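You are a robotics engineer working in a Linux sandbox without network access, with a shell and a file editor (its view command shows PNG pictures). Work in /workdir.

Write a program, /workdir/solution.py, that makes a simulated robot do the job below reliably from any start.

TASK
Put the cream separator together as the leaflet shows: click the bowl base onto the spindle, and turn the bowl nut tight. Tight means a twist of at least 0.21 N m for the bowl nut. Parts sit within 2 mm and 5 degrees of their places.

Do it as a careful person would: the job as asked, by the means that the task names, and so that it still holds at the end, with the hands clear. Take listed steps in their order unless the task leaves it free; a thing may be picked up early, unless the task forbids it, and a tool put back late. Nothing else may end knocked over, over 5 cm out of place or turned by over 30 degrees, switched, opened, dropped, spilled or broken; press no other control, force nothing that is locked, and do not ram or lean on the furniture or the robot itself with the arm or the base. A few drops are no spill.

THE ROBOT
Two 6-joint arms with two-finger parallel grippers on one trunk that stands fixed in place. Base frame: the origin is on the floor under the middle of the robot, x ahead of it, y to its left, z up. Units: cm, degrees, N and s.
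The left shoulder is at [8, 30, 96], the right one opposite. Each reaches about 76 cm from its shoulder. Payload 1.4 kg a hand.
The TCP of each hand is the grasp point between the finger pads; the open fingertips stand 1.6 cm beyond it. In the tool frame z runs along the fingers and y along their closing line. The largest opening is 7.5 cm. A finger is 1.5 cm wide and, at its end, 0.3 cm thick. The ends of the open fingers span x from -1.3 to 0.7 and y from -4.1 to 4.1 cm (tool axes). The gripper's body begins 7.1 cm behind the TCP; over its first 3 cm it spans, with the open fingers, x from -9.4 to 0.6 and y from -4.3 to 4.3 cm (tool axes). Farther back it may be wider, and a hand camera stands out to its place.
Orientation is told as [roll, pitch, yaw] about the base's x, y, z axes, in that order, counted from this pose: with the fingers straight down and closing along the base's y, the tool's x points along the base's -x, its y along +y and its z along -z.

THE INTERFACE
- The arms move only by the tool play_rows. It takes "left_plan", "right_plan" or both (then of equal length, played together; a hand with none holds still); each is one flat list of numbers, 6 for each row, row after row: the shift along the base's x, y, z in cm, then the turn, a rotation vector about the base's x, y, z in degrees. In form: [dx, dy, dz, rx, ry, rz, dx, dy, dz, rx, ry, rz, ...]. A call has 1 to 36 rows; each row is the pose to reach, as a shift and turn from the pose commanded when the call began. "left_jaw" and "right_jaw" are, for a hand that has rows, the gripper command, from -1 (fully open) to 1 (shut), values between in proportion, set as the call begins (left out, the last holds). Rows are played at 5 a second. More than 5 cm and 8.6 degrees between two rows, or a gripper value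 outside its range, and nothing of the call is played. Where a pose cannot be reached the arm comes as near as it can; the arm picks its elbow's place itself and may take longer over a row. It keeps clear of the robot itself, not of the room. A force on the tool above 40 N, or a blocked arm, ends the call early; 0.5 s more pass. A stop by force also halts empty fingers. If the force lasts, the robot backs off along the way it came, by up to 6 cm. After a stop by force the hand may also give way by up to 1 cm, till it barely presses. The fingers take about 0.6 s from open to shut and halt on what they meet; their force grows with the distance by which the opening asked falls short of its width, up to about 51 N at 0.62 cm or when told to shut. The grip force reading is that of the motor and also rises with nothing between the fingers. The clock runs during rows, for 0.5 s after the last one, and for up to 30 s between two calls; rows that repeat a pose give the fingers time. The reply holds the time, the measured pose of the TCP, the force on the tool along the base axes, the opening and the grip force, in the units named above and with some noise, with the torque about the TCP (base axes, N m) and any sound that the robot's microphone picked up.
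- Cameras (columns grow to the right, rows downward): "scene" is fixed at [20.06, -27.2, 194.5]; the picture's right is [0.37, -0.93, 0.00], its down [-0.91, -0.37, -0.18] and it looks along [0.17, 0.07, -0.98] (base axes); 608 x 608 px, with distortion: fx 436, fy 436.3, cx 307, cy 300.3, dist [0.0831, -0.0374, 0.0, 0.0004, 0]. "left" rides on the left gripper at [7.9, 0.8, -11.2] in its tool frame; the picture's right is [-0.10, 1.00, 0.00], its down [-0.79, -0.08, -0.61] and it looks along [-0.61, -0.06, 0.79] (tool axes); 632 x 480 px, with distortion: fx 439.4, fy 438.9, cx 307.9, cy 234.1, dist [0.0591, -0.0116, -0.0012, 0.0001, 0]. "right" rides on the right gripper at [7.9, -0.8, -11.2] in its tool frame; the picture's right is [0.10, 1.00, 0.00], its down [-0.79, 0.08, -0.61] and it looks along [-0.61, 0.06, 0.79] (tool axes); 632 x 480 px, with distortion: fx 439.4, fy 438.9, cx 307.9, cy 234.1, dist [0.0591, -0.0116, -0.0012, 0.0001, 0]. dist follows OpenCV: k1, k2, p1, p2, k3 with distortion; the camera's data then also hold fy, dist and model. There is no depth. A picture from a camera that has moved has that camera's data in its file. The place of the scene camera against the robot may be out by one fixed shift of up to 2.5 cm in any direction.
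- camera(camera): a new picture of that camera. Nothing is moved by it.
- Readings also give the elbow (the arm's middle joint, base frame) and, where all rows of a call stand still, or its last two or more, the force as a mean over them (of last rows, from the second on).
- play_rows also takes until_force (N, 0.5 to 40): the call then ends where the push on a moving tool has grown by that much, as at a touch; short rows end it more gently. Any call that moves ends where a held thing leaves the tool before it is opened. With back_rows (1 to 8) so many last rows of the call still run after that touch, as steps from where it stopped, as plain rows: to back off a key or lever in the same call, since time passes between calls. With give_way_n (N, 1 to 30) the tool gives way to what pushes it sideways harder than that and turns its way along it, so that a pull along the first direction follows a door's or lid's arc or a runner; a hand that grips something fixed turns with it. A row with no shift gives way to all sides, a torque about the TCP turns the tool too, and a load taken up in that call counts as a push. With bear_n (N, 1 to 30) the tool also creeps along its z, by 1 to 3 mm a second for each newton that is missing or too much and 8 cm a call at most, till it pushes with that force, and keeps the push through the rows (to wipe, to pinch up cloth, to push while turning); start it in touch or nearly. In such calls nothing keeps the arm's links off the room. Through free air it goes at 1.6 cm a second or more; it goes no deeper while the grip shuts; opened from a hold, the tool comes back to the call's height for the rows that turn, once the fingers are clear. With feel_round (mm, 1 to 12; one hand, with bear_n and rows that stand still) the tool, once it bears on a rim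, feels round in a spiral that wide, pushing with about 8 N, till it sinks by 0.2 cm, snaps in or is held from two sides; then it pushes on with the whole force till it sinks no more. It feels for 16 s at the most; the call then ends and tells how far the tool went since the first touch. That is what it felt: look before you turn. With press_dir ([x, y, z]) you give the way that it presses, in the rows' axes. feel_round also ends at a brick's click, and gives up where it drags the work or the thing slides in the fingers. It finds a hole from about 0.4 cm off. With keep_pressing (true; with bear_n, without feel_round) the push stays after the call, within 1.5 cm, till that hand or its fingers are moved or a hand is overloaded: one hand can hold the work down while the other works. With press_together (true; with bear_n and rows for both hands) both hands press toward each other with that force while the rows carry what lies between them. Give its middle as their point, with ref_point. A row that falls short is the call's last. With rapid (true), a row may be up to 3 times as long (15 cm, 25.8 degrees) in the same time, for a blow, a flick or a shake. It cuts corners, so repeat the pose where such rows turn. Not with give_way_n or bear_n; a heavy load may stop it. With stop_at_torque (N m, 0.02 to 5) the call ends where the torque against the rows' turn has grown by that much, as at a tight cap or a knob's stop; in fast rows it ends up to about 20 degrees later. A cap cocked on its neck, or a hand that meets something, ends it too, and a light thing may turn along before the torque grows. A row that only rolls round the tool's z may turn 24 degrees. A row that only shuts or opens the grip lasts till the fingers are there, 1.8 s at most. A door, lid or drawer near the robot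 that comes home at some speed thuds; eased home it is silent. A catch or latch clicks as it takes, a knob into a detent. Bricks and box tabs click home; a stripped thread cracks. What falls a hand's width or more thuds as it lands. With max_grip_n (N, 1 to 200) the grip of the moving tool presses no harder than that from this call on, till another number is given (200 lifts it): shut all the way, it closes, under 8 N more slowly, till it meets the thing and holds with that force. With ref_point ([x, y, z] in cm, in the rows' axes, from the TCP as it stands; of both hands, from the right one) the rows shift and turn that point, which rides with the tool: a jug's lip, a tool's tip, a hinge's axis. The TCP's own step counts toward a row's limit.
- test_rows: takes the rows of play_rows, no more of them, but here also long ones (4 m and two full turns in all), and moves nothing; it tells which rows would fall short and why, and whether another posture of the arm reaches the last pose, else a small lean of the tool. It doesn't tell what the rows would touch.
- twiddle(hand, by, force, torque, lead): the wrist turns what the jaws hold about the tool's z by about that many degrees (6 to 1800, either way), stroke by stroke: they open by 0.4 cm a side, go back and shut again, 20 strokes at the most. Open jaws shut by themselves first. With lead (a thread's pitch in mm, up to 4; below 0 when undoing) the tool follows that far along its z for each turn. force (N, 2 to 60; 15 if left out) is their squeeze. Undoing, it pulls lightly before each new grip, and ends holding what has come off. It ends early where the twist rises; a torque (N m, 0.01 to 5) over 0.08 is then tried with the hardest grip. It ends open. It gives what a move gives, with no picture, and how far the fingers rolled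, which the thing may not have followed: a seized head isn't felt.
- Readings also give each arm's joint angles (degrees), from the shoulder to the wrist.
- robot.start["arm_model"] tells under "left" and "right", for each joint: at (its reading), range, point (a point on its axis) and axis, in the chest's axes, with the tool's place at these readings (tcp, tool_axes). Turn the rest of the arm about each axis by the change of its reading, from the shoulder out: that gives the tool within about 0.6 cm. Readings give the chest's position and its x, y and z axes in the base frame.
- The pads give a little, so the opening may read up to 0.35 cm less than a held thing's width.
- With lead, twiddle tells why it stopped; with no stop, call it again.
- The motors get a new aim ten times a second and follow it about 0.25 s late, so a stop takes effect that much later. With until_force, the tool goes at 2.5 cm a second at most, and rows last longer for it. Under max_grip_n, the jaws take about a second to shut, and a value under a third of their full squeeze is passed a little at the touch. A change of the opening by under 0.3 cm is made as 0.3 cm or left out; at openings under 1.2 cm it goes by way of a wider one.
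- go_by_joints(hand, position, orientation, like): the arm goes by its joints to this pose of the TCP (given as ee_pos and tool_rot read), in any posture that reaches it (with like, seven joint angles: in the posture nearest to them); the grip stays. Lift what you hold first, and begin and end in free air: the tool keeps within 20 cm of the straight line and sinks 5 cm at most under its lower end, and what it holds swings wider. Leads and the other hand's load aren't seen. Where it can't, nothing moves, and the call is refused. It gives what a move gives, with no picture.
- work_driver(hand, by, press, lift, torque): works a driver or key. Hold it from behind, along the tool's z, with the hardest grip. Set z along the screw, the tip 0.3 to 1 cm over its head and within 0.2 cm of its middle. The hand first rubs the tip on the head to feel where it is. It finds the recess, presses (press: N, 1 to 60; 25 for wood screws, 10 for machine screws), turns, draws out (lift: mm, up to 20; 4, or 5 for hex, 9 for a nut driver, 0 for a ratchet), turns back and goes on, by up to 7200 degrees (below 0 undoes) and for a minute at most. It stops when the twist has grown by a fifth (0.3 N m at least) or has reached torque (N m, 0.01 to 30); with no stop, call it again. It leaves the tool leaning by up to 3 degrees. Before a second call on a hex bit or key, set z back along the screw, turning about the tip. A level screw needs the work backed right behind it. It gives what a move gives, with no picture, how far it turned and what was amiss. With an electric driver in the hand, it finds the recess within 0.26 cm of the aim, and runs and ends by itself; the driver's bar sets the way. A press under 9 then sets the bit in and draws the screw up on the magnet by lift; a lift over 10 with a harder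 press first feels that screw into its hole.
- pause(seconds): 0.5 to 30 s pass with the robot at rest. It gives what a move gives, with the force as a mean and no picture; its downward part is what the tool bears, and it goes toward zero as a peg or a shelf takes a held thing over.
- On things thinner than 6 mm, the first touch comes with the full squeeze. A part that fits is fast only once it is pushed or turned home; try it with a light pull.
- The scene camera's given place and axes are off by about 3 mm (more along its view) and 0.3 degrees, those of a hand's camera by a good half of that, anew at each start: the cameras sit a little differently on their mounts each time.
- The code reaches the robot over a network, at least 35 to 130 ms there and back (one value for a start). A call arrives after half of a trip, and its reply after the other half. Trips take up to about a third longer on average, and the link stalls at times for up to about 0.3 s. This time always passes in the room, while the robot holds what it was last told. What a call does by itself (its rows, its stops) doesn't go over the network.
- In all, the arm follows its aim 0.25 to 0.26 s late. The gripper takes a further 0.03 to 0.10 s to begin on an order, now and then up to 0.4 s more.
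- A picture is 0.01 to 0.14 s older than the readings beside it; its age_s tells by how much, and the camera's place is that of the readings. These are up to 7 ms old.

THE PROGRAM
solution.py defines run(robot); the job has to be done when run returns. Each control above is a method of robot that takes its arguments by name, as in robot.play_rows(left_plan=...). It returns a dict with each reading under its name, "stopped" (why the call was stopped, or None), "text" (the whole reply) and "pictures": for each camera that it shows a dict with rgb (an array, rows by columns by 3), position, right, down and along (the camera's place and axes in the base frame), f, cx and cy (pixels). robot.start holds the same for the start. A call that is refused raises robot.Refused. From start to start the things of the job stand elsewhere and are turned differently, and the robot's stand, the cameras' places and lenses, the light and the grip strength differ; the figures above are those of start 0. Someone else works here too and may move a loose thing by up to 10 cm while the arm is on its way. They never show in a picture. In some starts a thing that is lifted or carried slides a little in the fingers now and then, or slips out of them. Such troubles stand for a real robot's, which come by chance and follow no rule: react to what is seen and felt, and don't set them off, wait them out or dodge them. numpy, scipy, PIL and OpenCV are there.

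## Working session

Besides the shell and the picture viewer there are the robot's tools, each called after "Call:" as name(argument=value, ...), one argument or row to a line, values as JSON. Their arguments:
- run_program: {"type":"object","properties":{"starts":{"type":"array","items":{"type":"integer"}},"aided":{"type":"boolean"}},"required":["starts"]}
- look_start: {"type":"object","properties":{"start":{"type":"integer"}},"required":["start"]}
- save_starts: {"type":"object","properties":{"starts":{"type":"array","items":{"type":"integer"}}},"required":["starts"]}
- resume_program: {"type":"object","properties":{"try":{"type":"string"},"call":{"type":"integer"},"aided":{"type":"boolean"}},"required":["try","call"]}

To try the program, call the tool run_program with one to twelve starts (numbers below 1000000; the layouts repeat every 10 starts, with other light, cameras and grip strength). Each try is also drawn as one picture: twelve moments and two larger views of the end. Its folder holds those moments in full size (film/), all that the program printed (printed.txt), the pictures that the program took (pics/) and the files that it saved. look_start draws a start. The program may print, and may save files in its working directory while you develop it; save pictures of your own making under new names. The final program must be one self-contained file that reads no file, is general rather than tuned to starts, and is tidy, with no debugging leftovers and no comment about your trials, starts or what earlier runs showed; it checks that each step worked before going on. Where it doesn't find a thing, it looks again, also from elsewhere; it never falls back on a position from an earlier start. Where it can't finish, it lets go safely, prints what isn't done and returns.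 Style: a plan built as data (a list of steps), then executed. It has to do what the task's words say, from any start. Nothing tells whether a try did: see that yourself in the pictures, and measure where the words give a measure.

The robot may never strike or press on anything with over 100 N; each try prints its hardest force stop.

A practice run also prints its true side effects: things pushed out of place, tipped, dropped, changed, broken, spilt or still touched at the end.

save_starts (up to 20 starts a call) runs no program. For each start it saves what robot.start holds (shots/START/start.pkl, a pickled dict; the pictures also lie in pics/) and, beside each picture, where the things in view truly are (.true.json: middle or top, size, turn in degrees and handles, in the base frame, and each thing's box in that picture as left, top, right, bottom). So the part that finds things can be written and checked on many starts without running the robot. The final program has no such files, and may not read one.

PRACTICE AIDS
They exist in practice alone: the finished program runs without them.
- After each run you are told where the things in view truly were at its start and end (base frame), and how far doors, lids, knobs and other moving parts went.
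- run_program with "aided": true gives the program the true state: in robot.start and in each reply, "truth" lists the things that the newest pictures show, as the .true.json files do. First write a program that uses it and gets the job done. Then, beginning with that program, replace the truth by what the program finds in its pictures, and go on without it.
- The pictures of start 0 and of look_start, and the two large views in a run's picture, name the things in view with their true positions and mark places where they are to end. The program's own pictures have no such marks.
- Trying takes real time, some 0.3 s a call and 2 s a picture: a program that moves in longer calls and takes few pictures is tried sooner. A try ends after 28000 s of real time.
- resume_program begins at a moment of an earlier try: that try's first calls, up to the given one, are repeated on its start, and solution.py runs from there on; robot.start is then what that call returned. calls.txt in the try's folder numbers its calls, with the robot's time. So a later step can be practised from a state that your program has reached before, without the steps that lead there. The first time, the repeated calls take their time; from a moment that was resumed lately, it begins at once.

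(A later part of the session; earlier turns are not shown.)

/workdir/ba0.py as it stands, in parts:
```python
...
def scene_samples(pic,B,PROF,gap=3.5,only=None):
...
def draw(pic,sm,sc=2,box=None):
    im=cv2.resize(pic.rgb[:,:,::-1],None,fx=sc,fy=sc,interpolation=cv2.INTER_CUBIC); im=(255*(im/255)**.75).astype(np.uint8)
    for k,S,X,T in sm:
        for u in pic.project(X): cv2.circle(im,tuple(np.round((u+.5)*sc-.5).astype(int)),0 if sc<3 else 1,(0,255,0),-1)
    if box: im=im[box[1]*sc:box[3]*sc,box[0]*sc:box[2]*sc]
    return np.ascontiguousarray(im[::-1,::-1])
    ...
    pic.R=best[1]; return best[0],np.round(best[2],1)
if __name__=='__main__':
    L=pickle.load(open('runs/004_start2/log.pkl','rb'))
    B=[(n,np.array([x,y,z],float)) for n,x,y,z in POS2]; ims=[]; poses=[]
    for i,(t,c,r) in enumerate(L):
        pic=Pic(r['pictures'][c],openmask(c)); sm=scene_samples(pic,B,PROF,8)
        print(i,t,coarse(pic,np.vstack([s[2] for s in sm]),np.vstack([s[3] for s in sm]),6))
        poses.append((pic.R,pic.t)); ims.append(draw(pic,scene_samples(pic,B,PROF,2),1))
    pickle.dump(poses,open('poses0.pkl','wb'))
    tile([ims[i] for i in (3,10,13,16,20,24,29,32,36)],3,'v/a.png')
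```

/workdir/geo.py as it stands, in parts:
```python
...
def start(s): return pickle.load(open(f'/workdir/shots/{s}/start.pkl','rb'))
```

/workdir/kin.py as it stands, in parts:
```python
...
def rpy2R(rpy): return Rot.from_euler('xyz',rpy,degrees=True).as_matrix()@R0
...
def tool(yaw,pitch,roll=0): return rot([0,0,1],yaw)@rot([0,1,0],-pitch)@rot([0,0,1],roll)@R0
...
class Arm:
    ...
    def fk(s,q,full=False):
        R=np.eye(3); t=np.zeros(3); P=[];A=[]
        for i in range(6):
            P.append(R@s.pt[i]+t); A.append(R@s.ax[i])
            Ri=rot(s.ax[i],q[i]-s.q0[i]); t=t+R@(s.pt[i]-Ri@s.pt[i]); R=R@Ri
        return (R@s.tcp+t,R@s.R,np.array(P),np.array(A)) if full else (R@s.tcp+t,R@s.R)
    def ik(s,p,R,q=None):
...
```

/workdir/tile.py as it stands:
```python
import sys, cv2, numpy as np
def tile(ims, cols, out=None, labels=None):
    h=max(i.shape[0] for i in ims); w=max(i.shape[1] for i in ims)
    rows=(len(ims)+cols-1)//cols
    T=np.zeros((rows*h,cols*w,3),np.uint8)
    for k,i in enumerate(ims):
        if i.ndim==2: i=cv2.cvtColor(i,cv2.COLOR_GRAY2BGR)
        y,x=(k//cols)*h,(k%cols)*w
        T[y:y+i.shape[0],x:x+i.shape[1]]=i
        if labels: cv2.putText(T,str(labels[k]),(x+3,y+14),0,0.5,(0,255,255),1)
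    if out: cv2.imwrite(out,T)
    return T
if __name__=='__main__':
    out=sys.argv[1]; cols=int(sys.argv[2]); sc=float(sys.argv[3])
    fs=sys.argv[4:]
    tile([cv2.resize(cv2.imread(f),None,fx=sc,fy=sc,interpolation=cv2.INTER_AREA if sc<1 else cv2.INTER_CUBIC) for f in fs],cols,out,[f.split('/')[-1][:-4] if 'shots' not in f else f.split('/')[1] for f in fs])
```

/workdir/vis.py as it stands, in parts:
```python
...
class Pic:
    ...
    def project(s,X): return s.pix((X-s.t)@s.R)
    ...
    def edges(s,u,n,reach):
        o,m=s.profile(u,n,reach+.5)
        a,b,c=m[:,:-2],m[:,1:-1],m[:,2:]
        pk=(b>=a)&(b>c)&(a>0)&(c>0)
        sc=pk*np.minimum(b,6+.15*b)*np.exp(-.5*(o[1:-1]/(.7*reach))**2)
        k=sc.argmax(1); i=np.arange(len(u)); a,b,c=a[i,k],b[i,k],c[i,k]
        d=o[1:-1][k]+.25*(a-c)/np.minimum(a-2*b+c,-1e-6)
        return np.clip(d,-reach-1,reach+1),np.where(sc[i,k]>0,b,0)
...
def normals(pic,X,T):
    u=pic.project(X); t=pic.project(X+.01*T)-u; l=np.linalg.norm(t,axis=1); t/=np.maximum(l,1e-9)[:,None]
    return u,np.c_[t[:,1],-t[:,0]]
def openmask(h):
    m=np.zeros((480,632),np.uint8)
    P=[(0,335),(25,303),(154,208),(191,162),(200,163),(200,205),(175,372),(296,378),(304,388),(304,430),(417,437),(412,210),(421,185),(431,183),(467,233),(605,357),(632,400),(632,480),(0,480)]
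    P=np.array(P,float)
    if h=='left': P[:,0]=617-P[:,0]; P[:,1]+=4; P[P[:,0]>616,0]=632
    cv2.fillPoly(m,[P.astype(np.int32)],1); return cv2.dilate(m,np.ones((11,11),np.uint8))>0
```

View /workdir/v/a.png

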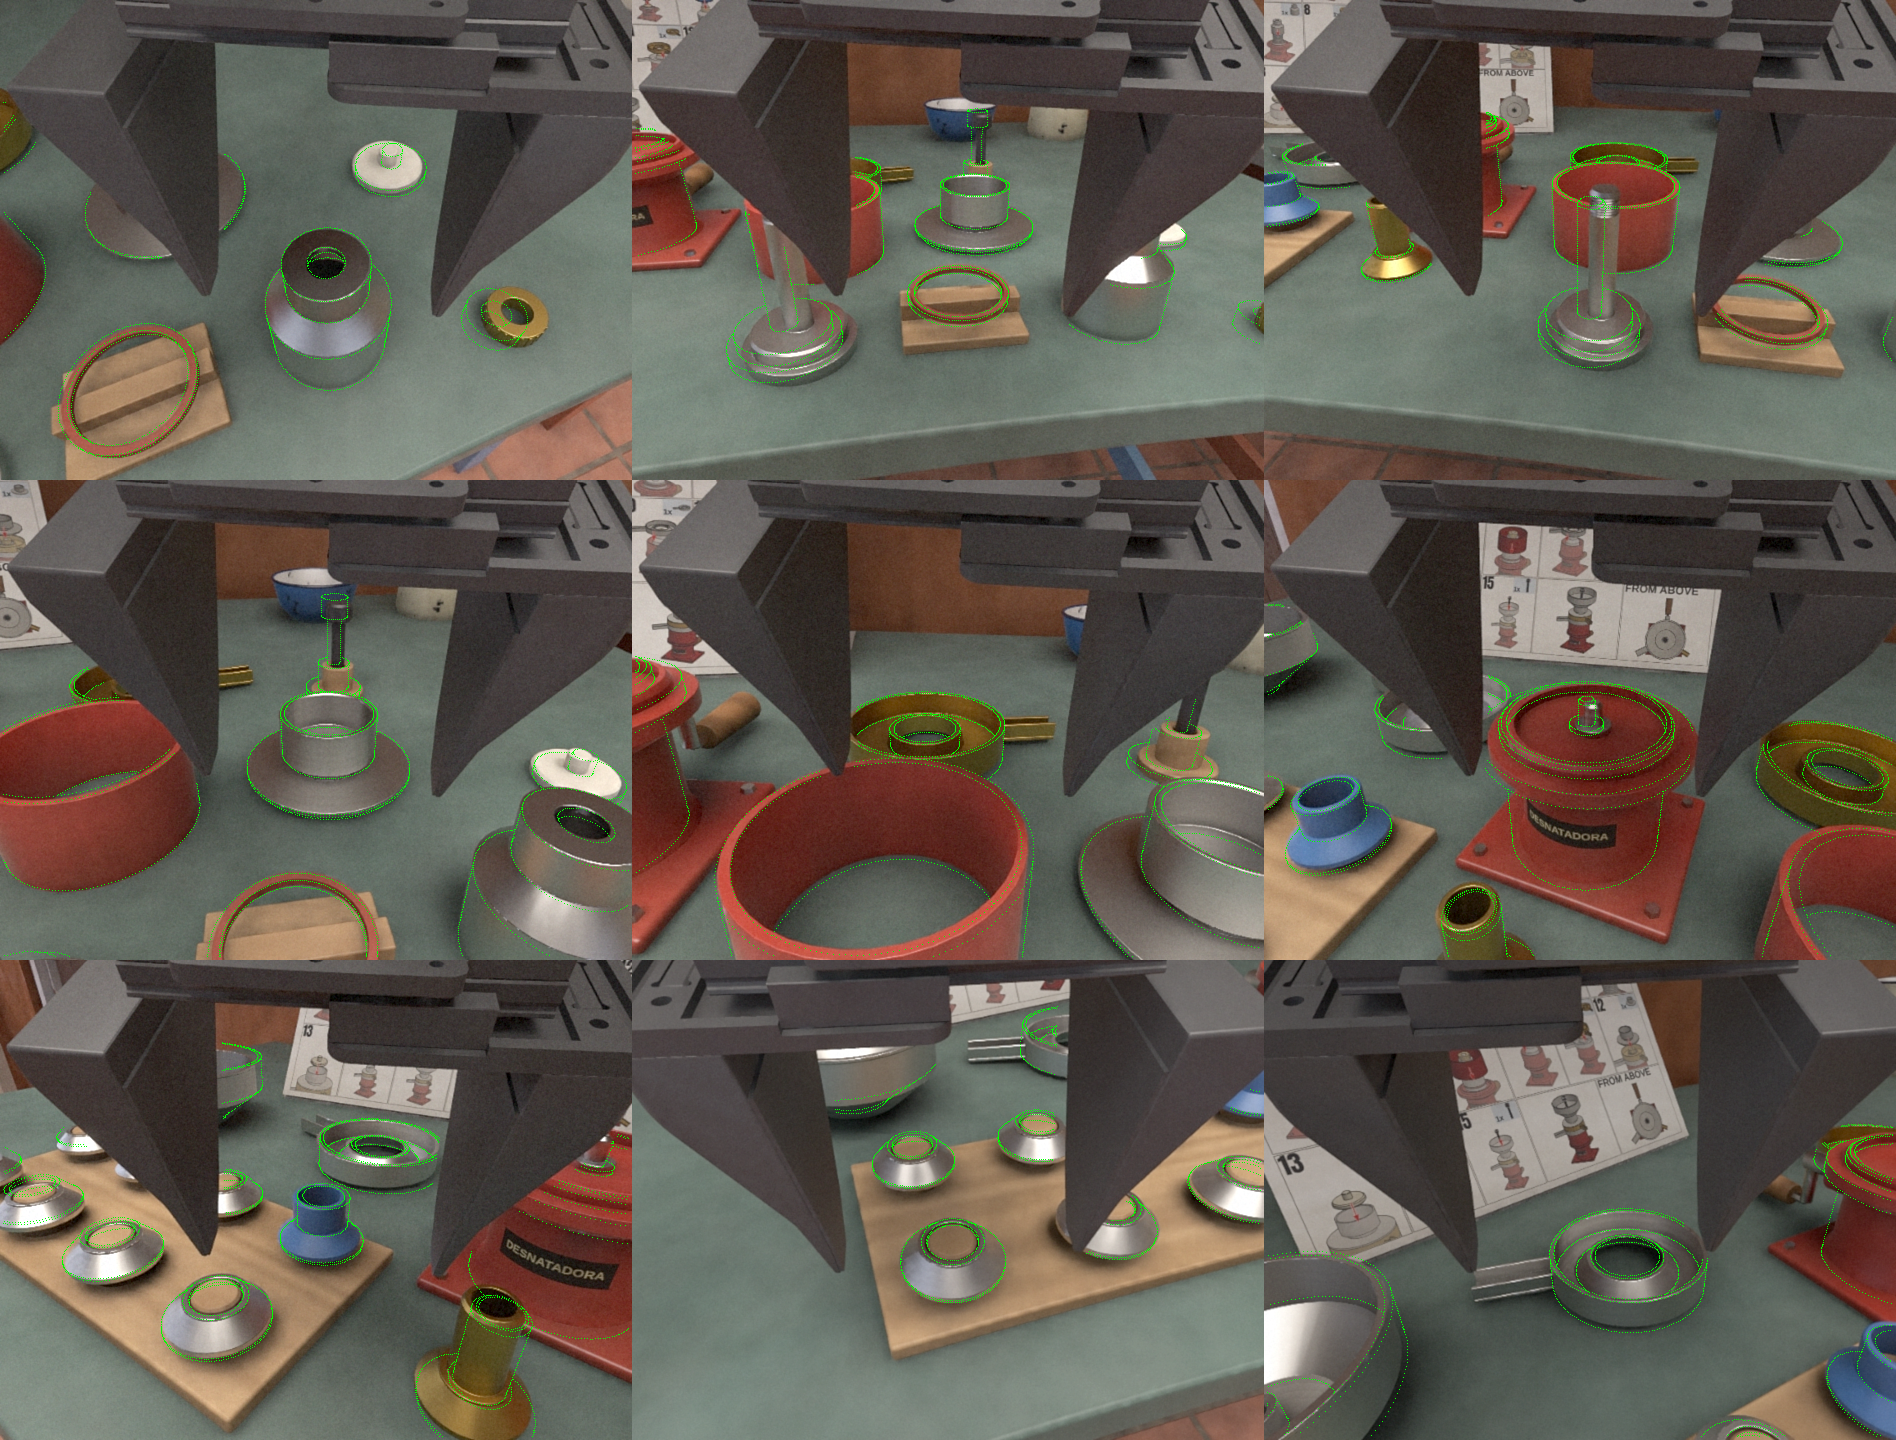

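```bash
cd /workdir; cat > ba1.py <<'E'
from ba0 import *
import scipy.sparse as sp, scipy.sparse.linalg as spl
def run_ba(pics,Bs,grp,PROF,known,sched,FIX,verbose=True):
    """Bs: list of body lists (one per scene); grp[i]: scene of picture i"""
    PROF={n:np.array(p,float) for n,p in PROF.items()}; idx={}; N=6*len(pics); pri=[]
    for g,B in enumerate(Bs):
        for k,(n,p) in enumerate(B):
            idx['b',g,k]=N; N+=3
    VI={}
    for n,p in PROF.items():
        vi=np.zeros(p.shape,int)
        for c in (0,1):
            for i in range(len(p)):
                if i and p[i,c]==p[i-1,c]: vi[i,c]=vi[i-1,c]
                elif i==len(p)-1 and p[i,c]==p[0,c]: vi[i,c]=vi[0,c]
                else: vi[i,c]=N; N+=1
        VI[n]=vi
    P0={n:p.copy() for n,p in PROF.items()}; B0=[[p.copy() for n,p in B] for B in Bs]; T0=[p.t.copy() for p in pics]
    for reach,shape in sched:
        H=np.zeros((N,N)); g=np.zeros(N); st=[]
        for ii,pic in enumerate(pics):
            B=Bs[grp[ii]]
            for k,S,X,T in scene_samples(pic,B,PROF,3.5):
                n=B[k][0]; u,nr=normals(pic,X,T); d,m=pic.edges(u,nr,reach)
                w=np.clip((m-.8)/3,0,1)/(1+(d/(.25*reach))**2)**2; st.append(np.c_[d,m])
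                G=np.stack([((pic.project(X+.01*e)-u)*nr).sum(1)/.01 for e in np.eye(3)],1)
                i=S[:,0].astype(int); j=(i+1)%len(PROF[n]); s=S[:,1]; gr=G[:,0]*np.cos(S[:,2])+G[:,1]*np.sin(S[:,2])
                cols=np.c_[np.tile(np.r_[6*ii+np.arange(6),idx['b',grp[ii],k]+np.arange(3)],(len(u),1)),VI[n][i],VI[n][j]]
                vals=np.c_[-G,-np.cross(X-pic.t,G),G,(1-s)*gr,(1-s)*G[:,2],s*gr,s*G[:,2]]
                uq,inv=np.unique(cols,return_inverse=True); J=np.zeros((len(u),len(uq))); np.add.at(J,(np.repeat(np.arange(len(u)),13),inv.ravel()),vals.ravel())
                H[np.ix_(uq,uq)]+=J.T@(J*w[:,None])*.3; g[uq]+=J.T@(w*d)*.3
        def prior(i,err,s): H[i,i]+=1/s**2; g[i]+=err/s**2
        for ii,pic in enumerate(pics):
            for c in range(3): prior(6*ii+c,T0[ii][c]-pic.t[c],1.); prior(6*ii+3+c,0,.05)
        for gi,B in enumerate(Bs):
            for k,(n,p) in enumerate(B):
                for c in range(3): prior(idx['b',gi,k]+c,B0[gi][k][c]-p[c],known(n,c))
        for n,p in PROF.items():
            for i in range(len(p)):
                for c in(0,1):
                    fx=P0[n][i,c]==0 or (n,c,P0[n][i,c]) in FIX
                    prior(VI[n][i,c],P0[n][i,c]-p[i,c],.002 if fx or not shape else .15)
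        x=np.linalg.solve(H,g)
        for ii,pic in enumerate(pics): pic.t=pic.t+x[6*ii:6*ii+3]; pic.R=Rot.from_rotvec(x[6*ii+3:6*ii+6]).as_matrix()@pic.R
        for gi,B in enumerate(Bs):
            for k,(n,p) in enumerate(B): p+=x[idx['b',gi,k]:][:3]
        for n in PROF: PROF[n]+=x[VI[n]]
        st=np.vstack(st); 
    if verbose: print(reach,shape,len(st),np.median(np.abs(st[st[:,1]>2,0])))
    return PROF
def known(n,c): return (.03 if n in('disc','top','seal') else .003) if c==2 else .03 if n in('seal','dist','top','hood','guard','chamber','float','disc','tank') else 2.
FIX={('hood',1,7.2),('guard',1,5.4),('dist',1,5.4),('top',1,3.0),('chamber',1,4.5)}
if __name__=='__main__':
    L=pickle.load(open('runs/004_start2/log.pkl','rb')); poses=pickle.load(open('poses0.pkl','rb'))
    B=[(n,np.array([x,y,z],float)) for n,x,y,z in POS2]; pics=[]
    for (t,c,r),(R,tt) in zip(L,poses):
        p=Pic(r['pictures'][c],openmask(c)); p.R,p.t=R,tt; pics.append(p)
    D=dict(B); D['nut'][:2]+=(-.3,-1.2); D['base'][:2]+=(-.1,-.6); D['tap'][:2]+=(-.5,-.4); D['drive'][:2]+=(-.3,-.3)
    PR=run_ba(pics,[B],[0]*len(pics),PROF,known,[(10,0)]*4+[(6,0)]*3+[(6,1)]*4+[(4,1)]*5+[(2.5,1)]*5,FIX)
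    pickle.dump((PR,B,[(p.R,p.t) for p in pics]),open('ba1.pkl','wb'))
    for n,p in PR.items(): print(f"'{n}':",str([tuple(float(x) for x in v) for v in p.round(2)]).replace(' ',''),',')
    print([(n,p.round(2).tolist()) for n,p in B])
    I=(0,5,7,10,13,16,17,19,24,25,27,29,32,34,35,36)
    tile([draw(pics[i],scene_samples(pics[i],B,PR,3),2,(195,110,430,320)) for i in I],4,'v/a.png')
E
time python3 ba1.py
```

```text
2.5 1 51689 0.325736000711471
'drive': [(0.0,0.81),(4.32,0.81),(4.32,7.08),(5.57,7.08),(5.57,7.83),(4.54,7.83),(4.54,8.2),(4.25,8.48),(4.23,8.48),(4.23,7.84),(0.95,7.84),(0.95,8.2),(0.46,8.2),(0.46,9.36),(0.34,9.6),(0.0,9.6)] ,
'base': [(0.0,0.0),(3.18,0.0),(3.18,0.73),(2.55,0.73),(2.55,1.63),(0.81,1.63),(0.81,8.85),(0.53,8.9),(0.0,8.9)] ,
'seal': [(2.76,0.0),(3.15,0.0),(3.15,0.39),(2.76,0.39)] ,
'dist': [(0.83,0.0),(2.47,0.0),(2.47,0.3),(1.2,1.42),(1.18,1.42),(1.18,5.22),(0.83,5.4),(0.83,5.4)] ,
'disc': [(2.34,0.0),(2.48,0.0),(2.48,0.3),(1.56,1.33),(1.12,1.33),(1.12,1.31)] ,
'top': [(2.32,0.0),(2.47,0.0),(2.47,0.3),(1.53,1.23),(1.53,3.0),(1.23,3.0),(1.23,1.19)] ,
'hood': [(2.76,-0.0),(3.13,-0.0),(3.13,4.17),(1.99,5.3),(1.99,7.2),(0.84,7.2),(0.84,6.97),(1.67,6.97),(1.67,5.18),(2.76,3.91)] ,
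'nut': [(0.83,0.0),(1.6,0.0),(1.6,1.23),(0.83,1.23)] ,
'guard': [(4.68,0.0),(5.04,0.0),(5.04,5.4),(4.68,5.4)] ,
'skim': [(5.2,0.0),(5.35,0.0),(5.35,2.43),(5.32,2.43),(5.32,0.74),(3.79,0.74),(2.49,1.8),(2.47,1.8),(3.49,0.44),(5.2,0.44)] ,
'cream': [(5.2,0.0),(5.47,0.0),(5.47,2.41),(5.2,2.41),(5.2,0.81),(2.56,0.81),(2.56,1.84),(2.16,1.84),(2.16,0.61),(5.2,0.61)] ,
'chamber': [(0.0,0.0),(4.98,0.0),(4.98,0.69),(5.5,0.69),(5.5,0.7),(3.11,1.64),(3.11,4.5),(2.94,4.5),(2.94,1.94),(0.26,1.94),(0.26,0.99),(0.0,0.99)] ,
'float': [(0.0,0.0),(2.59,0.0),(2.59,0.69),(0.69,0.91),(0.69,2.02),(0.0,2.02)] ,
'tank': [(0.0,0.0),(2.76,0.0),(2.76,0.54),(3.51,0.54),(6.94,3.47),(6.94,6.56),(6.53,6.56),(6.53,3.48),(3.3,0.97),(1.06,0.97),(1.06,2.58),(0.67,2.58),(0.67,0.9),(0.0,0.9)] ,
'tap': [(0.0,-0.0),(2.38,-0.0),(2.38,0.68),(1.39,0.68),(1.39,2.93),(0.57,2.93),(0.57,7.22),(1.12,7.22),(1.12,8.76),(0.0,8.76)] ,
[('drive', [58.43, -13.03, 74.0]), ('base', [42.16, -28.36, 74.0]), ('seal', [43.51, -38.03, 76.03]), ('dist', [48.15, -11.98, 74.0]), ('top', [51.3, -0.99, 76.1]), ('hood', [43.18, -48.22, 74.0]), ('nut', [39.84, -58.19, 74.0]), ('guard', [54.41, -28.07, 74.0]), ('skim', [66.63, 3.85, 74.0]), ('cream', [69.95, -27.39, 74.0]), ('chamber', [57.51, -41.53, 74.0]), ('float', [54.01, -57.52, 74.0]), ('tank', [63.99, 25.89, 74.0]), ('tap', [69.1, -44.37, 74.0]), ('disc', [42.49, 23.4, 76.1]), ('disc', [42.7, 15.2, 76.11]), ('disc', [42.91, 7.01, 76.11]), ('disc', [43.11, -1.18, 76.12]), ('disc', [50.71, 23.62, 76.09]), ('disc', [50.9, 15.39, 76.1]), ('disc', [51.11, 7.21, 76.09])]
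real	0m30.183s
user	0m29.098s
sys	0m0.754s
```

View /workdir/v/a.png

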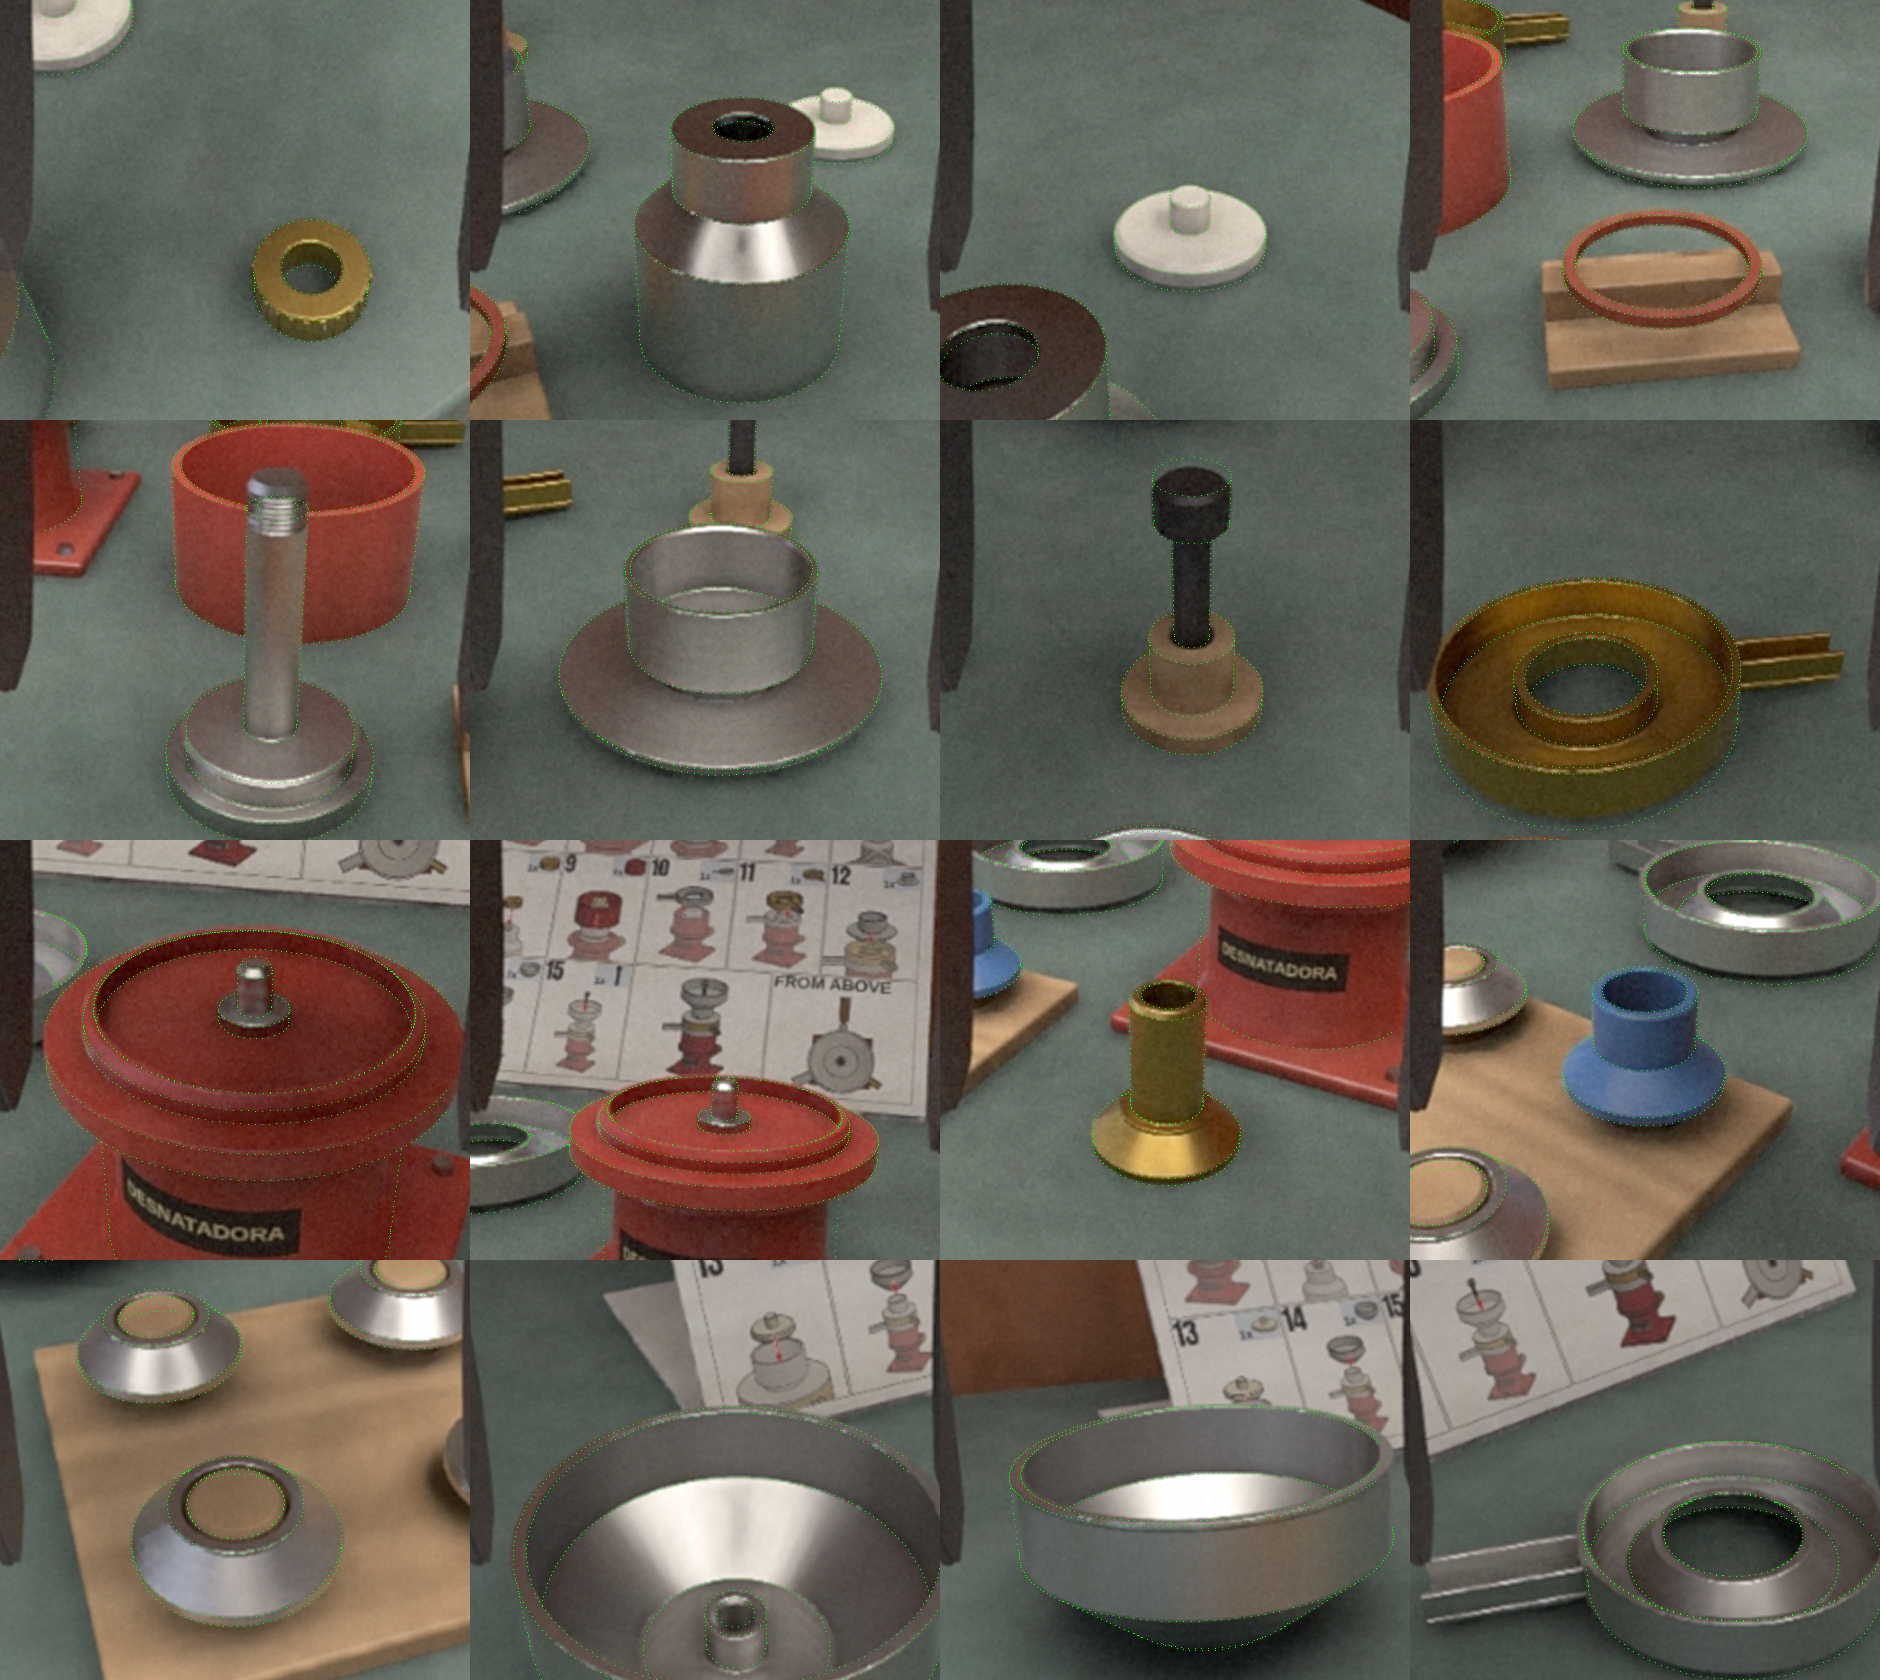

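```bash
cd /workdir; cat > err1.py <<'E'
import pickle, numpy as np, geo
from kin import *
from scipy.optimize import least_squares
np.set_printoptions(precision=2,suppress=True,linewidth=200)
L=pickle.load(open('runs/004_start2/log.pkl','rb')); PR,B,poses=pickle.load(open('ba1.pkl','rb'))
st=geo.start(2)
for h in ('right','left'):
    A=Arm(st,h); p=st['pictures'][h]; Rt=rpy2R(st[h+'_tool_rot']); 
    Rc=Rt.T@geo.Rof(p); tc=Rt.T@(p['position']-st[h+'_ee_pos']); print(tc,Rc)
    D=[]
    for (t,c,r),(R,tt) in zip(L,poses):
        if c!=h: continue
        p=r['pictures'][c]; Rr=geo.Rof(p)@Rc.T; pr=p['position']-Rr@tc
        q,e=A.ik(pr,Rr); Rtrue=R@Rc.T; pt=tt-Rtrue@tc; qt,e=A.ik(pt,Rtrue,q)
        print(f'{t:11s}',q.round(0),'dp',pt-pr,'dr',Rot.from_matrix(Rtrue@Rr.T).as_rotvec(degrees=True),'dq',qt-q)
E
python3 err1.py
```

```text
[  7.83  -0.83 -11.24] [[ 0.1  -0.79 -0.61]
 [ 1.    0.08  0.06]
 [-0.   -0.61  0.79]]
nut_0       [-39.  41.  79.  59.  90.  -0.] dp [0.15 0.44 0.14] dr [ 2.19 -0.34 -1.71] dq [-0.33  0.64 -1.22  1.66 -1.93  1.38]
nut_-10     [-39.  56.  55.  79.  90.  -0.] dp [0.37 0.35 0.15] dr [ 1.72 -0.46 -1.89] dq [-0.22  1.15 -2.24  1.79 -1.9   1.35]
nut_25      [-40.   2. 134.  18.  89.  -2.] dp [ 0.02  0.61 -0.15] dr [ 2.68 -0.77 -1.15] dq [-0.45  0.22 -0.1   0.96 -2.    1.72]
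hood_0      [-27.  38.  82.  60.  90.  -1.] dp [-0.07  0.16  0.23] dr [ 1.97  0.08 -2.05] dq [-0.74  0.5  -1.17  1.61 -1.73  1.3 ]
hood_-10    [-26.  51.  62.  77.  90.  -1.] dp [0.15 0.04 0.24] dr [ 1.56 -0.18 -2.23] dq [-0.72  0.84 -1.9   1.58 -1.72  1.21]
hood_25     [-26.   6. 131.  20.  90.  -1.] dp [-0.15  0.45 -0.1 ] dr [ 2.5  -0.14 -1.15] dq [-0.59  0.16 -0.13  0.94 -1.89  1.42]
float_8     [-30.  65.  39.  70.  90.  -0.] dp [0.02 0.4  0.08] dr [ 2.33 -0.09 -1.53] dq [-0.36  1.47 -2.93  2.53 -1.94  1.34]
float_25    [-31.  27. 105.  24.  90.  -1.] dp [-0.13  0.51 -0.15] dr [ 2.72 -0.11 -1.14] dq [-0.42  0.35 -0.43  1.38 -1.9   1.6 ]
seal_0      [-13.  31.  96.  53.  90.  -1.] dp [-0.12  0.02  0.3 ] dr [ 1.62  0.46 -2.03] dq [-0.87  0.23 -0.94  1.52 -1.47  1.16]
seal_-10    [-13.  43.  79.  68.  90.  -1.] dp [ 0.09 -0.04  0.31] dr [ 1.2   0.17 -2.27] dq [-0.83  0.42 -1.31  1.31 -1.37  1.21]
seal_25     [-14.  -6. 143.  17.  89.  -1.] dp [-0.28  0.28 -0.03] dr [ 2.23  0.29 -1.06] dq [-0.86 -0.1  -0.04  0.93 -1.8   1.09]
base_0      [ 3. 24. 99. 56. 90. -1.] dp [-0.17 -0.15  0.33] dr [ 1.16  0.77 -2.1 ] dq [-1.02  0.05 -0.73  1.39 -1.19  1.09]
base_-10    [ 3. 36. 83. 71. 90. -1.] dp [ 0.12 -0.16  0.37] dr [ 0.87  0.7  -2.21] dq [-0.98  0.67 -1.74  1.72 -1.11  1.04]
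base_25     [  3.  -4. 140.  20.  90.  -1.] dp [-0.41  0.02 -0.03] dr [ 1.66  0.86 -1.21] dq [-0.98 -0.25  0.11  0.91 -1.47  0.88]
base_40     [  1. -21. 163.  -0.  89.  -2.] dp [-0.37  0.04 -0.3 ] dr [ 1.89  0.75 -0.77] dq [-1.34  0.12  0.44  0.14 -1.85  0.72]
chamber_5   [-13.  53.  52.  69.  90.  -1.] dp [-0.13  0.21  0.26] dr [ 1.96  0.71 -1.59] dq [-0.5   1.09 -2.49  2.53 -1.64  1.23]
chamber_25  [-14.  22. 110.  24.  90.  -1.] dp [-0.29  0.23 -0.01] dr [ 2.25  0.6  -1.11] dq [-0.62  0.15 -0.44  1.39 -1.69  1.24]
tap_20      [-13.  63.  34.  65.  90.  -1.] dp [-0.28 -0.14  0.02] dr [ 2.12  1.14 -1.65] dq [-0.79  3.13 -6.31  4.76 -1.47  1.34]
tap_35      [-13.  36.  92.  17.  90.  -1.] dp [-0.4  -0.08 -0.21] dr [ 2.48  0.8  -1.16] dq [-0.89  0.3  -0.51  1.54 -1.7   1.47]
cream_20    [-1. 48. 60. 52. 90. -1.] dp [-0.24 -0.28  0.06] dr [ 1.73  1.15 -1.73] dq [-0.87  0.72 -1.57  2.01 -1.33  1.38]
cream_30    [-0. 38. 90. 23. 90. -1.] dp [-0.35 -0.29 -0.08] dr [ 1.92  1.15 -1.42] dq [-0.97  0.19 -0.48  1.44 -1.47  1.29]
guard_5     [ 1. 39. 75. 60. 90. -1.] dp [-0.2  -0.23  0.25] dr [ 1.46  0.93 -1.89] dq [-0.97  0.33 -1.05  1.61 -1.37  1.08]
guard_25    [  1.  16. 117.  23.  90.  -1.] dp [-0.35 -0.11 -0.  ] dr [ 1.76  0.97 -1.34] dq [-0.96 -0.02 -0.17  1.12 -1.48  1.05]
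drive_10    [18. 65. 25. 81. 90. -0.] dp [-0.18 -0.58  0.2 ] dr [ 0.67  1.56 -1.89] dq [-0.99  4.27 -8.98  5.98 -0.96  1.06]
drive_25    [18. 35. 85. 37. 90. -1.] dp [-0.33 -0.49 -0.01] dr [ 0.93  1.58 -1.43] dq [-0.93  0.05 -0.29  1.46 -1.08  0.97]
drive_40    [ 17.   3. 130.   6.  89.  -1.] dp [-0.41 -0.24 -0.16] dr [ 1.26  1.48 -0.63] dq [-0.89 -0.23  0.1   1.17 -1.4   0.86]
dist_0      [22. 45. 70. 65. 90. -1.] dp [-0.03 -0.48  0.29] dr [ 0.49  1.03 -2.08] dq [-1.07  0.2  -0.88  1.45 -0.85  1.  ]
dist_25     [ 22.  12. 124.  21.  90.  -1.] dp [-0.34 -0.47 -0.03] dr [ 0.82  1.37 -1.51] dq [-1.12 -0.25  0.15  1.06 -1.01  0.85]
top_10      [32. 51. 57. 62. 90. -1.] dp [-0.07 -0.77  0.08] dr [ 0.09  1.38 -1.9 ] dq [-1.06  0.02 -0.21  1.31 -0.64  0.96]
top_25      [32. 31. 98. 28. 90. -1.] dp [-0.21 -0.76 -0.16] dr [ 0.33  1.65 -1.45] dq [-1.15 -0.08  0.28  1.03 -0.95  0.72]
home_0      [-23.  13.  90.  77.  90.  -3.] dp [-0.01  0.3   0.27] dr [ 1.98  0.08 -1.76] dq [-0.67  0.52 -1.11  1.43 -1.79  1.1 ]
[  7.84   0.9  -11.23] [[-0.1  -0.79 -0.61]
 [ 1.   -0.08 -0.06]
 [-0.   -0.61  0.79]]
disc_-10    [10. 43. 80. 67. 90. -0.] dp [ 0.04 -0.1  -0.45] dr [-0.43 -3.37 -0.04] dq [ 0.19 -2.86  4.96 -5.49  0.15  0.17]
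disc_10     [ 10.  22. 114.  35.  90.  -0.] dp [ 0.07 -0.25  0.04] dr [-0.2  -2.91  0.1 ] dq [ 0.54 -2.14  2.99 -3.76  0.43  0.58]
disc_35     [  9.  -4. 154.  -5.  89.  -1.] dp [-0.02 -0.27  0.69] dr [-0.12 -2.87  0.17] dq [ 1.06 -2.94  2.03 -1.95  1.03  0.76]
bowl_15     [ 3. 43. 62. 59. 90. -1.] dp [-0.22 -0.13  0.51] dr [ 0.32 -2.34  0.02] dq [ 0.33 -3.4   4.87 -3.79  0.52  0.2 ]
bowl_35     [  2.  16. 120.  11.  89.  -1.] dp [-0.08 -0.07  0.68] dr [ 0.3  -2.62 -0.08] dq [ 0.29 -2.35  2.52 -2.77  0.45 -0.05]
skim_20     [20. 52. 55. 53. 90. -1.] dp [ 0.09 -0.1   0.3 ] dr [-0.57 -2.28 -0.24] dq [ 0.15 -2.74  4.71 -4.3   0.19 -0.17]
skim_30     [20. 40. 87. 24. 89. -1.] dp [ 0.11 -0.27  0.35] dr [-0.58 -2.41 -0.07] dq [ 0.36 -1.63  2.83 -3.65  0.39  0.11]
```

```bash
cd /workdir; cat > solution.py <<'E'
import sys; sys.path.insert(0,'/workdir')
from devlib import *
class J:
    def __init__(s,robot,h):
        s.r=robot; s.h=h; s.A=Arm(robot.start,h); s.q=s.A.q0.copy(); s.log=[]
    def go(s,q,tag='',hold=0,n=None,**kw):
        p0,R0_=s.A.fk(s.q); p1,R1=s.A.fk(q)
        n=n or max(1,math.ceil(np.abs(q-s.q).max()/4)); rows=[]
        for k in list(range(1,n+1))+[n]*hold:
            p,R=s.A.fk(s.q+(q-s.q)*k/n); rows+=[*(p-p0),*Rot.from_matrix(R@R0_.T).as_rotvec(degrees=True)]
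        r=s.r.play_rows(**{s.h+'_plan':[float(x) for x in rows]},**kw); s.q=np.array(q)
        if r['stopped']: print(tag,r['stopped'])
        s.log.append((tag,s.q.copy(),r)); return r
def run(robot):
    a=J(robot,'right')
    q0,e=a.A.ik(np.array([52,-16,96.]),tool(17,32)); a.go(q0,'go',2)
    for j in range(6):
        for sg in [1]*8+[-1]*16+[1]*8:
            q=a.q.copy(); q[j]+=sg*.4; a.go(q,f'j{j}')
        for k in range(3): a.log.append(('pause',a.q.copy(),robot.pause(seconds=2)))
    pics=[]
    for h in('right','left'):
        if h=='left':
            b=J(robot,'left'); b.go(b.A.ik(np.array([45,36,88.]),tool(0,0))[0])
        else: b=a; b.go(b.A.ik(np.array([40,-60,95.]),tool(-40,0))[0]); b.go(b.A.ik(np.array([42,-63,88.]),tool(-40,5))[0])
        for jaw in(-1,-.5,0,.5,.8,1,-1):
            r=b.go(b.q,'jaw',3,**{h+'_jaw':jaw}); pics.append((h,jaw,r,robot.camera(camera=h)))
    pickle.dump((a.log,pics),open('log.pkl','wb'))
E
```

```text
(no output)
```

Call:
run_program(
  starts=[2],
)

```text
start 2: the program ran to its end; ended at 233 s after 242 calls; force stops 0; side effects: none; picture: runs/005_start2/film.png
truly, at the start (base frame, cm): bowl seal middle [43.5, -38.0, 76.2], turned -90.0 degrees; milk distributor middle [48.2, -12.0, 76.7], turned -88.0 degrees; cone disc middle [42.5, 23.4, 76.7], turned -89.0 degrees; cone disc middle [42.7, 15.2, 76.7], turned -89.0 degrees; cone disc middle [42.9, 7.0, 76.7], turned -89.0 degrees; cone disc middle [43.1, -1.2, 76.7], turned -89.0 degrees; cone disc middle [50.7, 23.6, 76.7], turned -89.0 degrees; cone disc middle [50.9, 15.4, 76.7], turned -89.0 degrees; cone disc middle [51.1, 7.2, 76.7], turned -89.0 degrees; top disc middle [51.3, -1.0, 77.6], turned -89.0 degrees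; bowl hood middle [43.2, -48.2, 77.6], turned -121.0 degrees; bowl guard middle [54.4, -28.1, 76.7], turned -98.0 degrees; skim spout middle [67.4, 6.6, 75.2], turned 73.0 degrees; cream spout middle [70.6, -29.3, 75.2], turned -73.0 degrees; float chamber middle [57.5, -41.5, 76.2], turned -90.0 degrees; milk float middle [54.0, -57.5, 75.0], turned -101.0 degrees
truly, at the end (base frame, cm): bowl seal middle [43.5, -38.0, 76.2], turned -90.0 degrees; milk distributor middle [48.2, -12.0, 76.7], turned -88.0 degrees; cone disc middle [42.5, 23.4, 76.7], turned -89.0 degrees; cone disc middle [42.7, 15.2, 76.7], turned -89.0 degrees; cone disc middle [42.9, 7.0, 76.7], turned -89.0 degrees; cone disc middle [43.1, -1.2, 76.7], turned -89.0 degrees; cone disc middle [50.7, 23.6, 76.7], turned -89.0 degrees; cone disc middle [50.9, 15.4, 76.7], turned -89.0 degrees; cone disc middle [51.1, 7.2, 76.7], turned -89.0 degrees; top disc middle [51.3, -1.0, 77.6], turned -89.0 degrees; bowl hood middle [43.2, -48.2, 77.6], turned -121.0 degrees; bowl guard middle [54.4, -28.1, 76.7], turned -98.0 degrees; skim spout middle [67.4, 6.6, 75.2], turned 73.0 degrees; cream spout middle [70.6, -29.3, 75.2], turned -73.0 degrees; float chamber middle [57.5, -41.5, 76.2], turned -90.0 degrees; milk float middle [54.0, -57.5, 75.0], turned -101.0 degrees
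```

```bash
cd /workdir; python3 - <<'E'
import pickle,numpy as np,cv2
from tile import tile
np.set_printoptions(precision=1,suppress=True,linewidth=220)
log,pics=pickle.load(open('runs/005_start2/log.pkl','rb'))
I=[0,1,3,4,5,6]
print(log[0][1])
for j in range(6):
    S=[(q,np.array(r['right_joint angles'])[I],r) for t,q,r in log if t==f'j{j}']
    print(j,'err',np.array([a[j]-q[j] for q,a,r in S]))
    print('   oth',np.array([a-q for q,a,r in S]).std(0)*10,'/10 F', np.array([S[k][2]['right_ft_force'] for k in (7,23)]).ravel())
print([ (r['right_ee_pos'],r['right_tool_rot']) for t,q,r in log if t=='pause'][:9])
print([(h,j,r[h+'_gripper_width'],r[h+'_gripper_force']) for h,j,r,p in pics])
tile([p['pictures'][h]['rgb'][:,:,::-1] for h,j,r,p in [pics[k] for k in (2,4,5,9,11,12)]],3,'v/a.png')
E
```

```text
[16.9 26.7 79.  42.2 90.  -0.1]
0 err [-0.2 -0.2 -0.3 -0.2 -0.2 -0.2 -0.2 -0.2 -0.   0.3  0.3  0.3  0.3  0.1  0.2  0.2  0.3  0.2  0.2  0.3  0.2  0.3  0.2  0.2 -0.  -0.3 -0.2 -0.2 -0.2 -0.3 -0.3 -0.3]
   oth [2.4 1.4 2.7 0.6 0.5 0.5] /10 F [-1.5 -1.2 -0.4 -0.4  0.2 -0.6]
1 err [-0.6 -0.5 -0.8 -0.8 -0.7 -0.5 -0.6 -0.9 -0.4 -0.   0.4  0.8  1.1  1.2  1.1  1.5  0.8  1.2  1.1  0.7  1.   0.8  1.1  0.6  0.3 -0.2 -0.5 -0.8 -0.7 -0.8 -0.9 -0.7]
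   oth [0.5 8.1 2.  1.6 0.6 0.2] /10 F [-3.3 -1.5 -0.8  2.2  0.7  0.6]
2 err [ 0.1  0.3 -0.  -0.3 -0.3 -0.3 -0.1 -0.3  0.1  0.5  0.4  0.6  0.6  0.6  0.6  0.6  0.7  0.7  0.5  0.7  0.4  0.7  0.7  0.1 -0.2 -0.5 -0.2 -0.5 -0.2 -0.5  0.1 -0.2]
   oth [0.6 1.1 4.2 1.3 0.5 0. ] /10 F [ 1.2 -0.1  0.5  0.5  0.3 -0.4]
3 err [-0.2 -0.4 -0.7 -0.5 -0.2 -0.6 -0.4 -0.8 -0.   0.3  0.4  0.8  1.1  0.8  0.7  0.9  1.1  0.9  0.9  0.8  0.9  1.2  0.7  0.8  0.4 -0.  -0.2 -0.6 -0.6 -0.3 -0.  -0.4]
   oth [0.6 0.3 0.6 6.3 0.3 0.2] /10 F [ 0.3  0.1  0.5 -1.4 -0.2  0.9]
4 err [-0.5 -0.4 -0.4 -0.4 -0.4 -0.3 -0.3 -0.4  0.   0.2  0.3  0.4  0.5  0.1  0.5  0.1  0.5  0.   0.5  0.   0.4  0.5  0.6  0.2 -0.2 -0.1 -0.3 -0.4 -0.4 -0.5 -0.5 -0.7]
   oth [0.6 0.2 0.4 1.7 3.8 0.4] /10 F [ 0.5 -0.3  0.7  0.6  0.8  0.3]
5 err [-0.4 -0.3 -0.7 -0.5 -0.4 -0.7 -0.4 -0.8 -0.4 -0.   0.4  0.5  0.8  0.6  0.2  0.6  0.3  0.7  0.4  0.8  0.4  0.5  0.5  0.2 -0.2 -0.3 -0.3 -0.4 -0.5 -0.4 -0.5 -0.6]
   oth [0.5 0.4 0.  0.  1.8 5. ] /10 F [-0.2  0.6 -0.6  0.3 -0.1 -0.2]
[([52.01, -16.27, 96.13], [0.0, -32.1, 16.8]), ([52.0, -16.26, 96.11], [0.0, -32.1, 16.8]), ([51.99, -16.25, 96.1], [0.0, -32.1, 16.8]), ([51.94, -16.1, 96.35], [-0.2, -32.6, 17.0]), ([51.95, -16.09, 96.34], [-0.2, -32.6, 17.0]), ([51.95, -16.08, 96.34], [-0.2, -32.6, 17.1]), ([52.03, -16.01, 96.28], [0.0, -32.3, 17.0]), ([52.04, -16.01, 96.29], [0.0, -32.3, 17.0]), ([52.04, -16.01, 96.29], [0.0, -32.3, 17.0])]
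[('right', -1, 7.5, 0.1), ('right', -0.5, 5.6, 0.1), ('right', 0, 3.8, 0.0), ('right', 0.5, 1.9, 0.0), ('right', 0.8, 0.81, 0.1), ('right', 1, 0.0, 38.8), ('right', -1, 7.5, 0.1), ('left', -1, 7.5, 0.1), ('left', -0.5, 5.6, 0.1), ('left', 0, 3.8, 0.0), ('left', 0.5, 1.9, 0.0), ('left', 0.8, 0.81, 0.0), ('left', 1, 0.0, 38.5), ('left', -1, 7.47, 0.1)]
```

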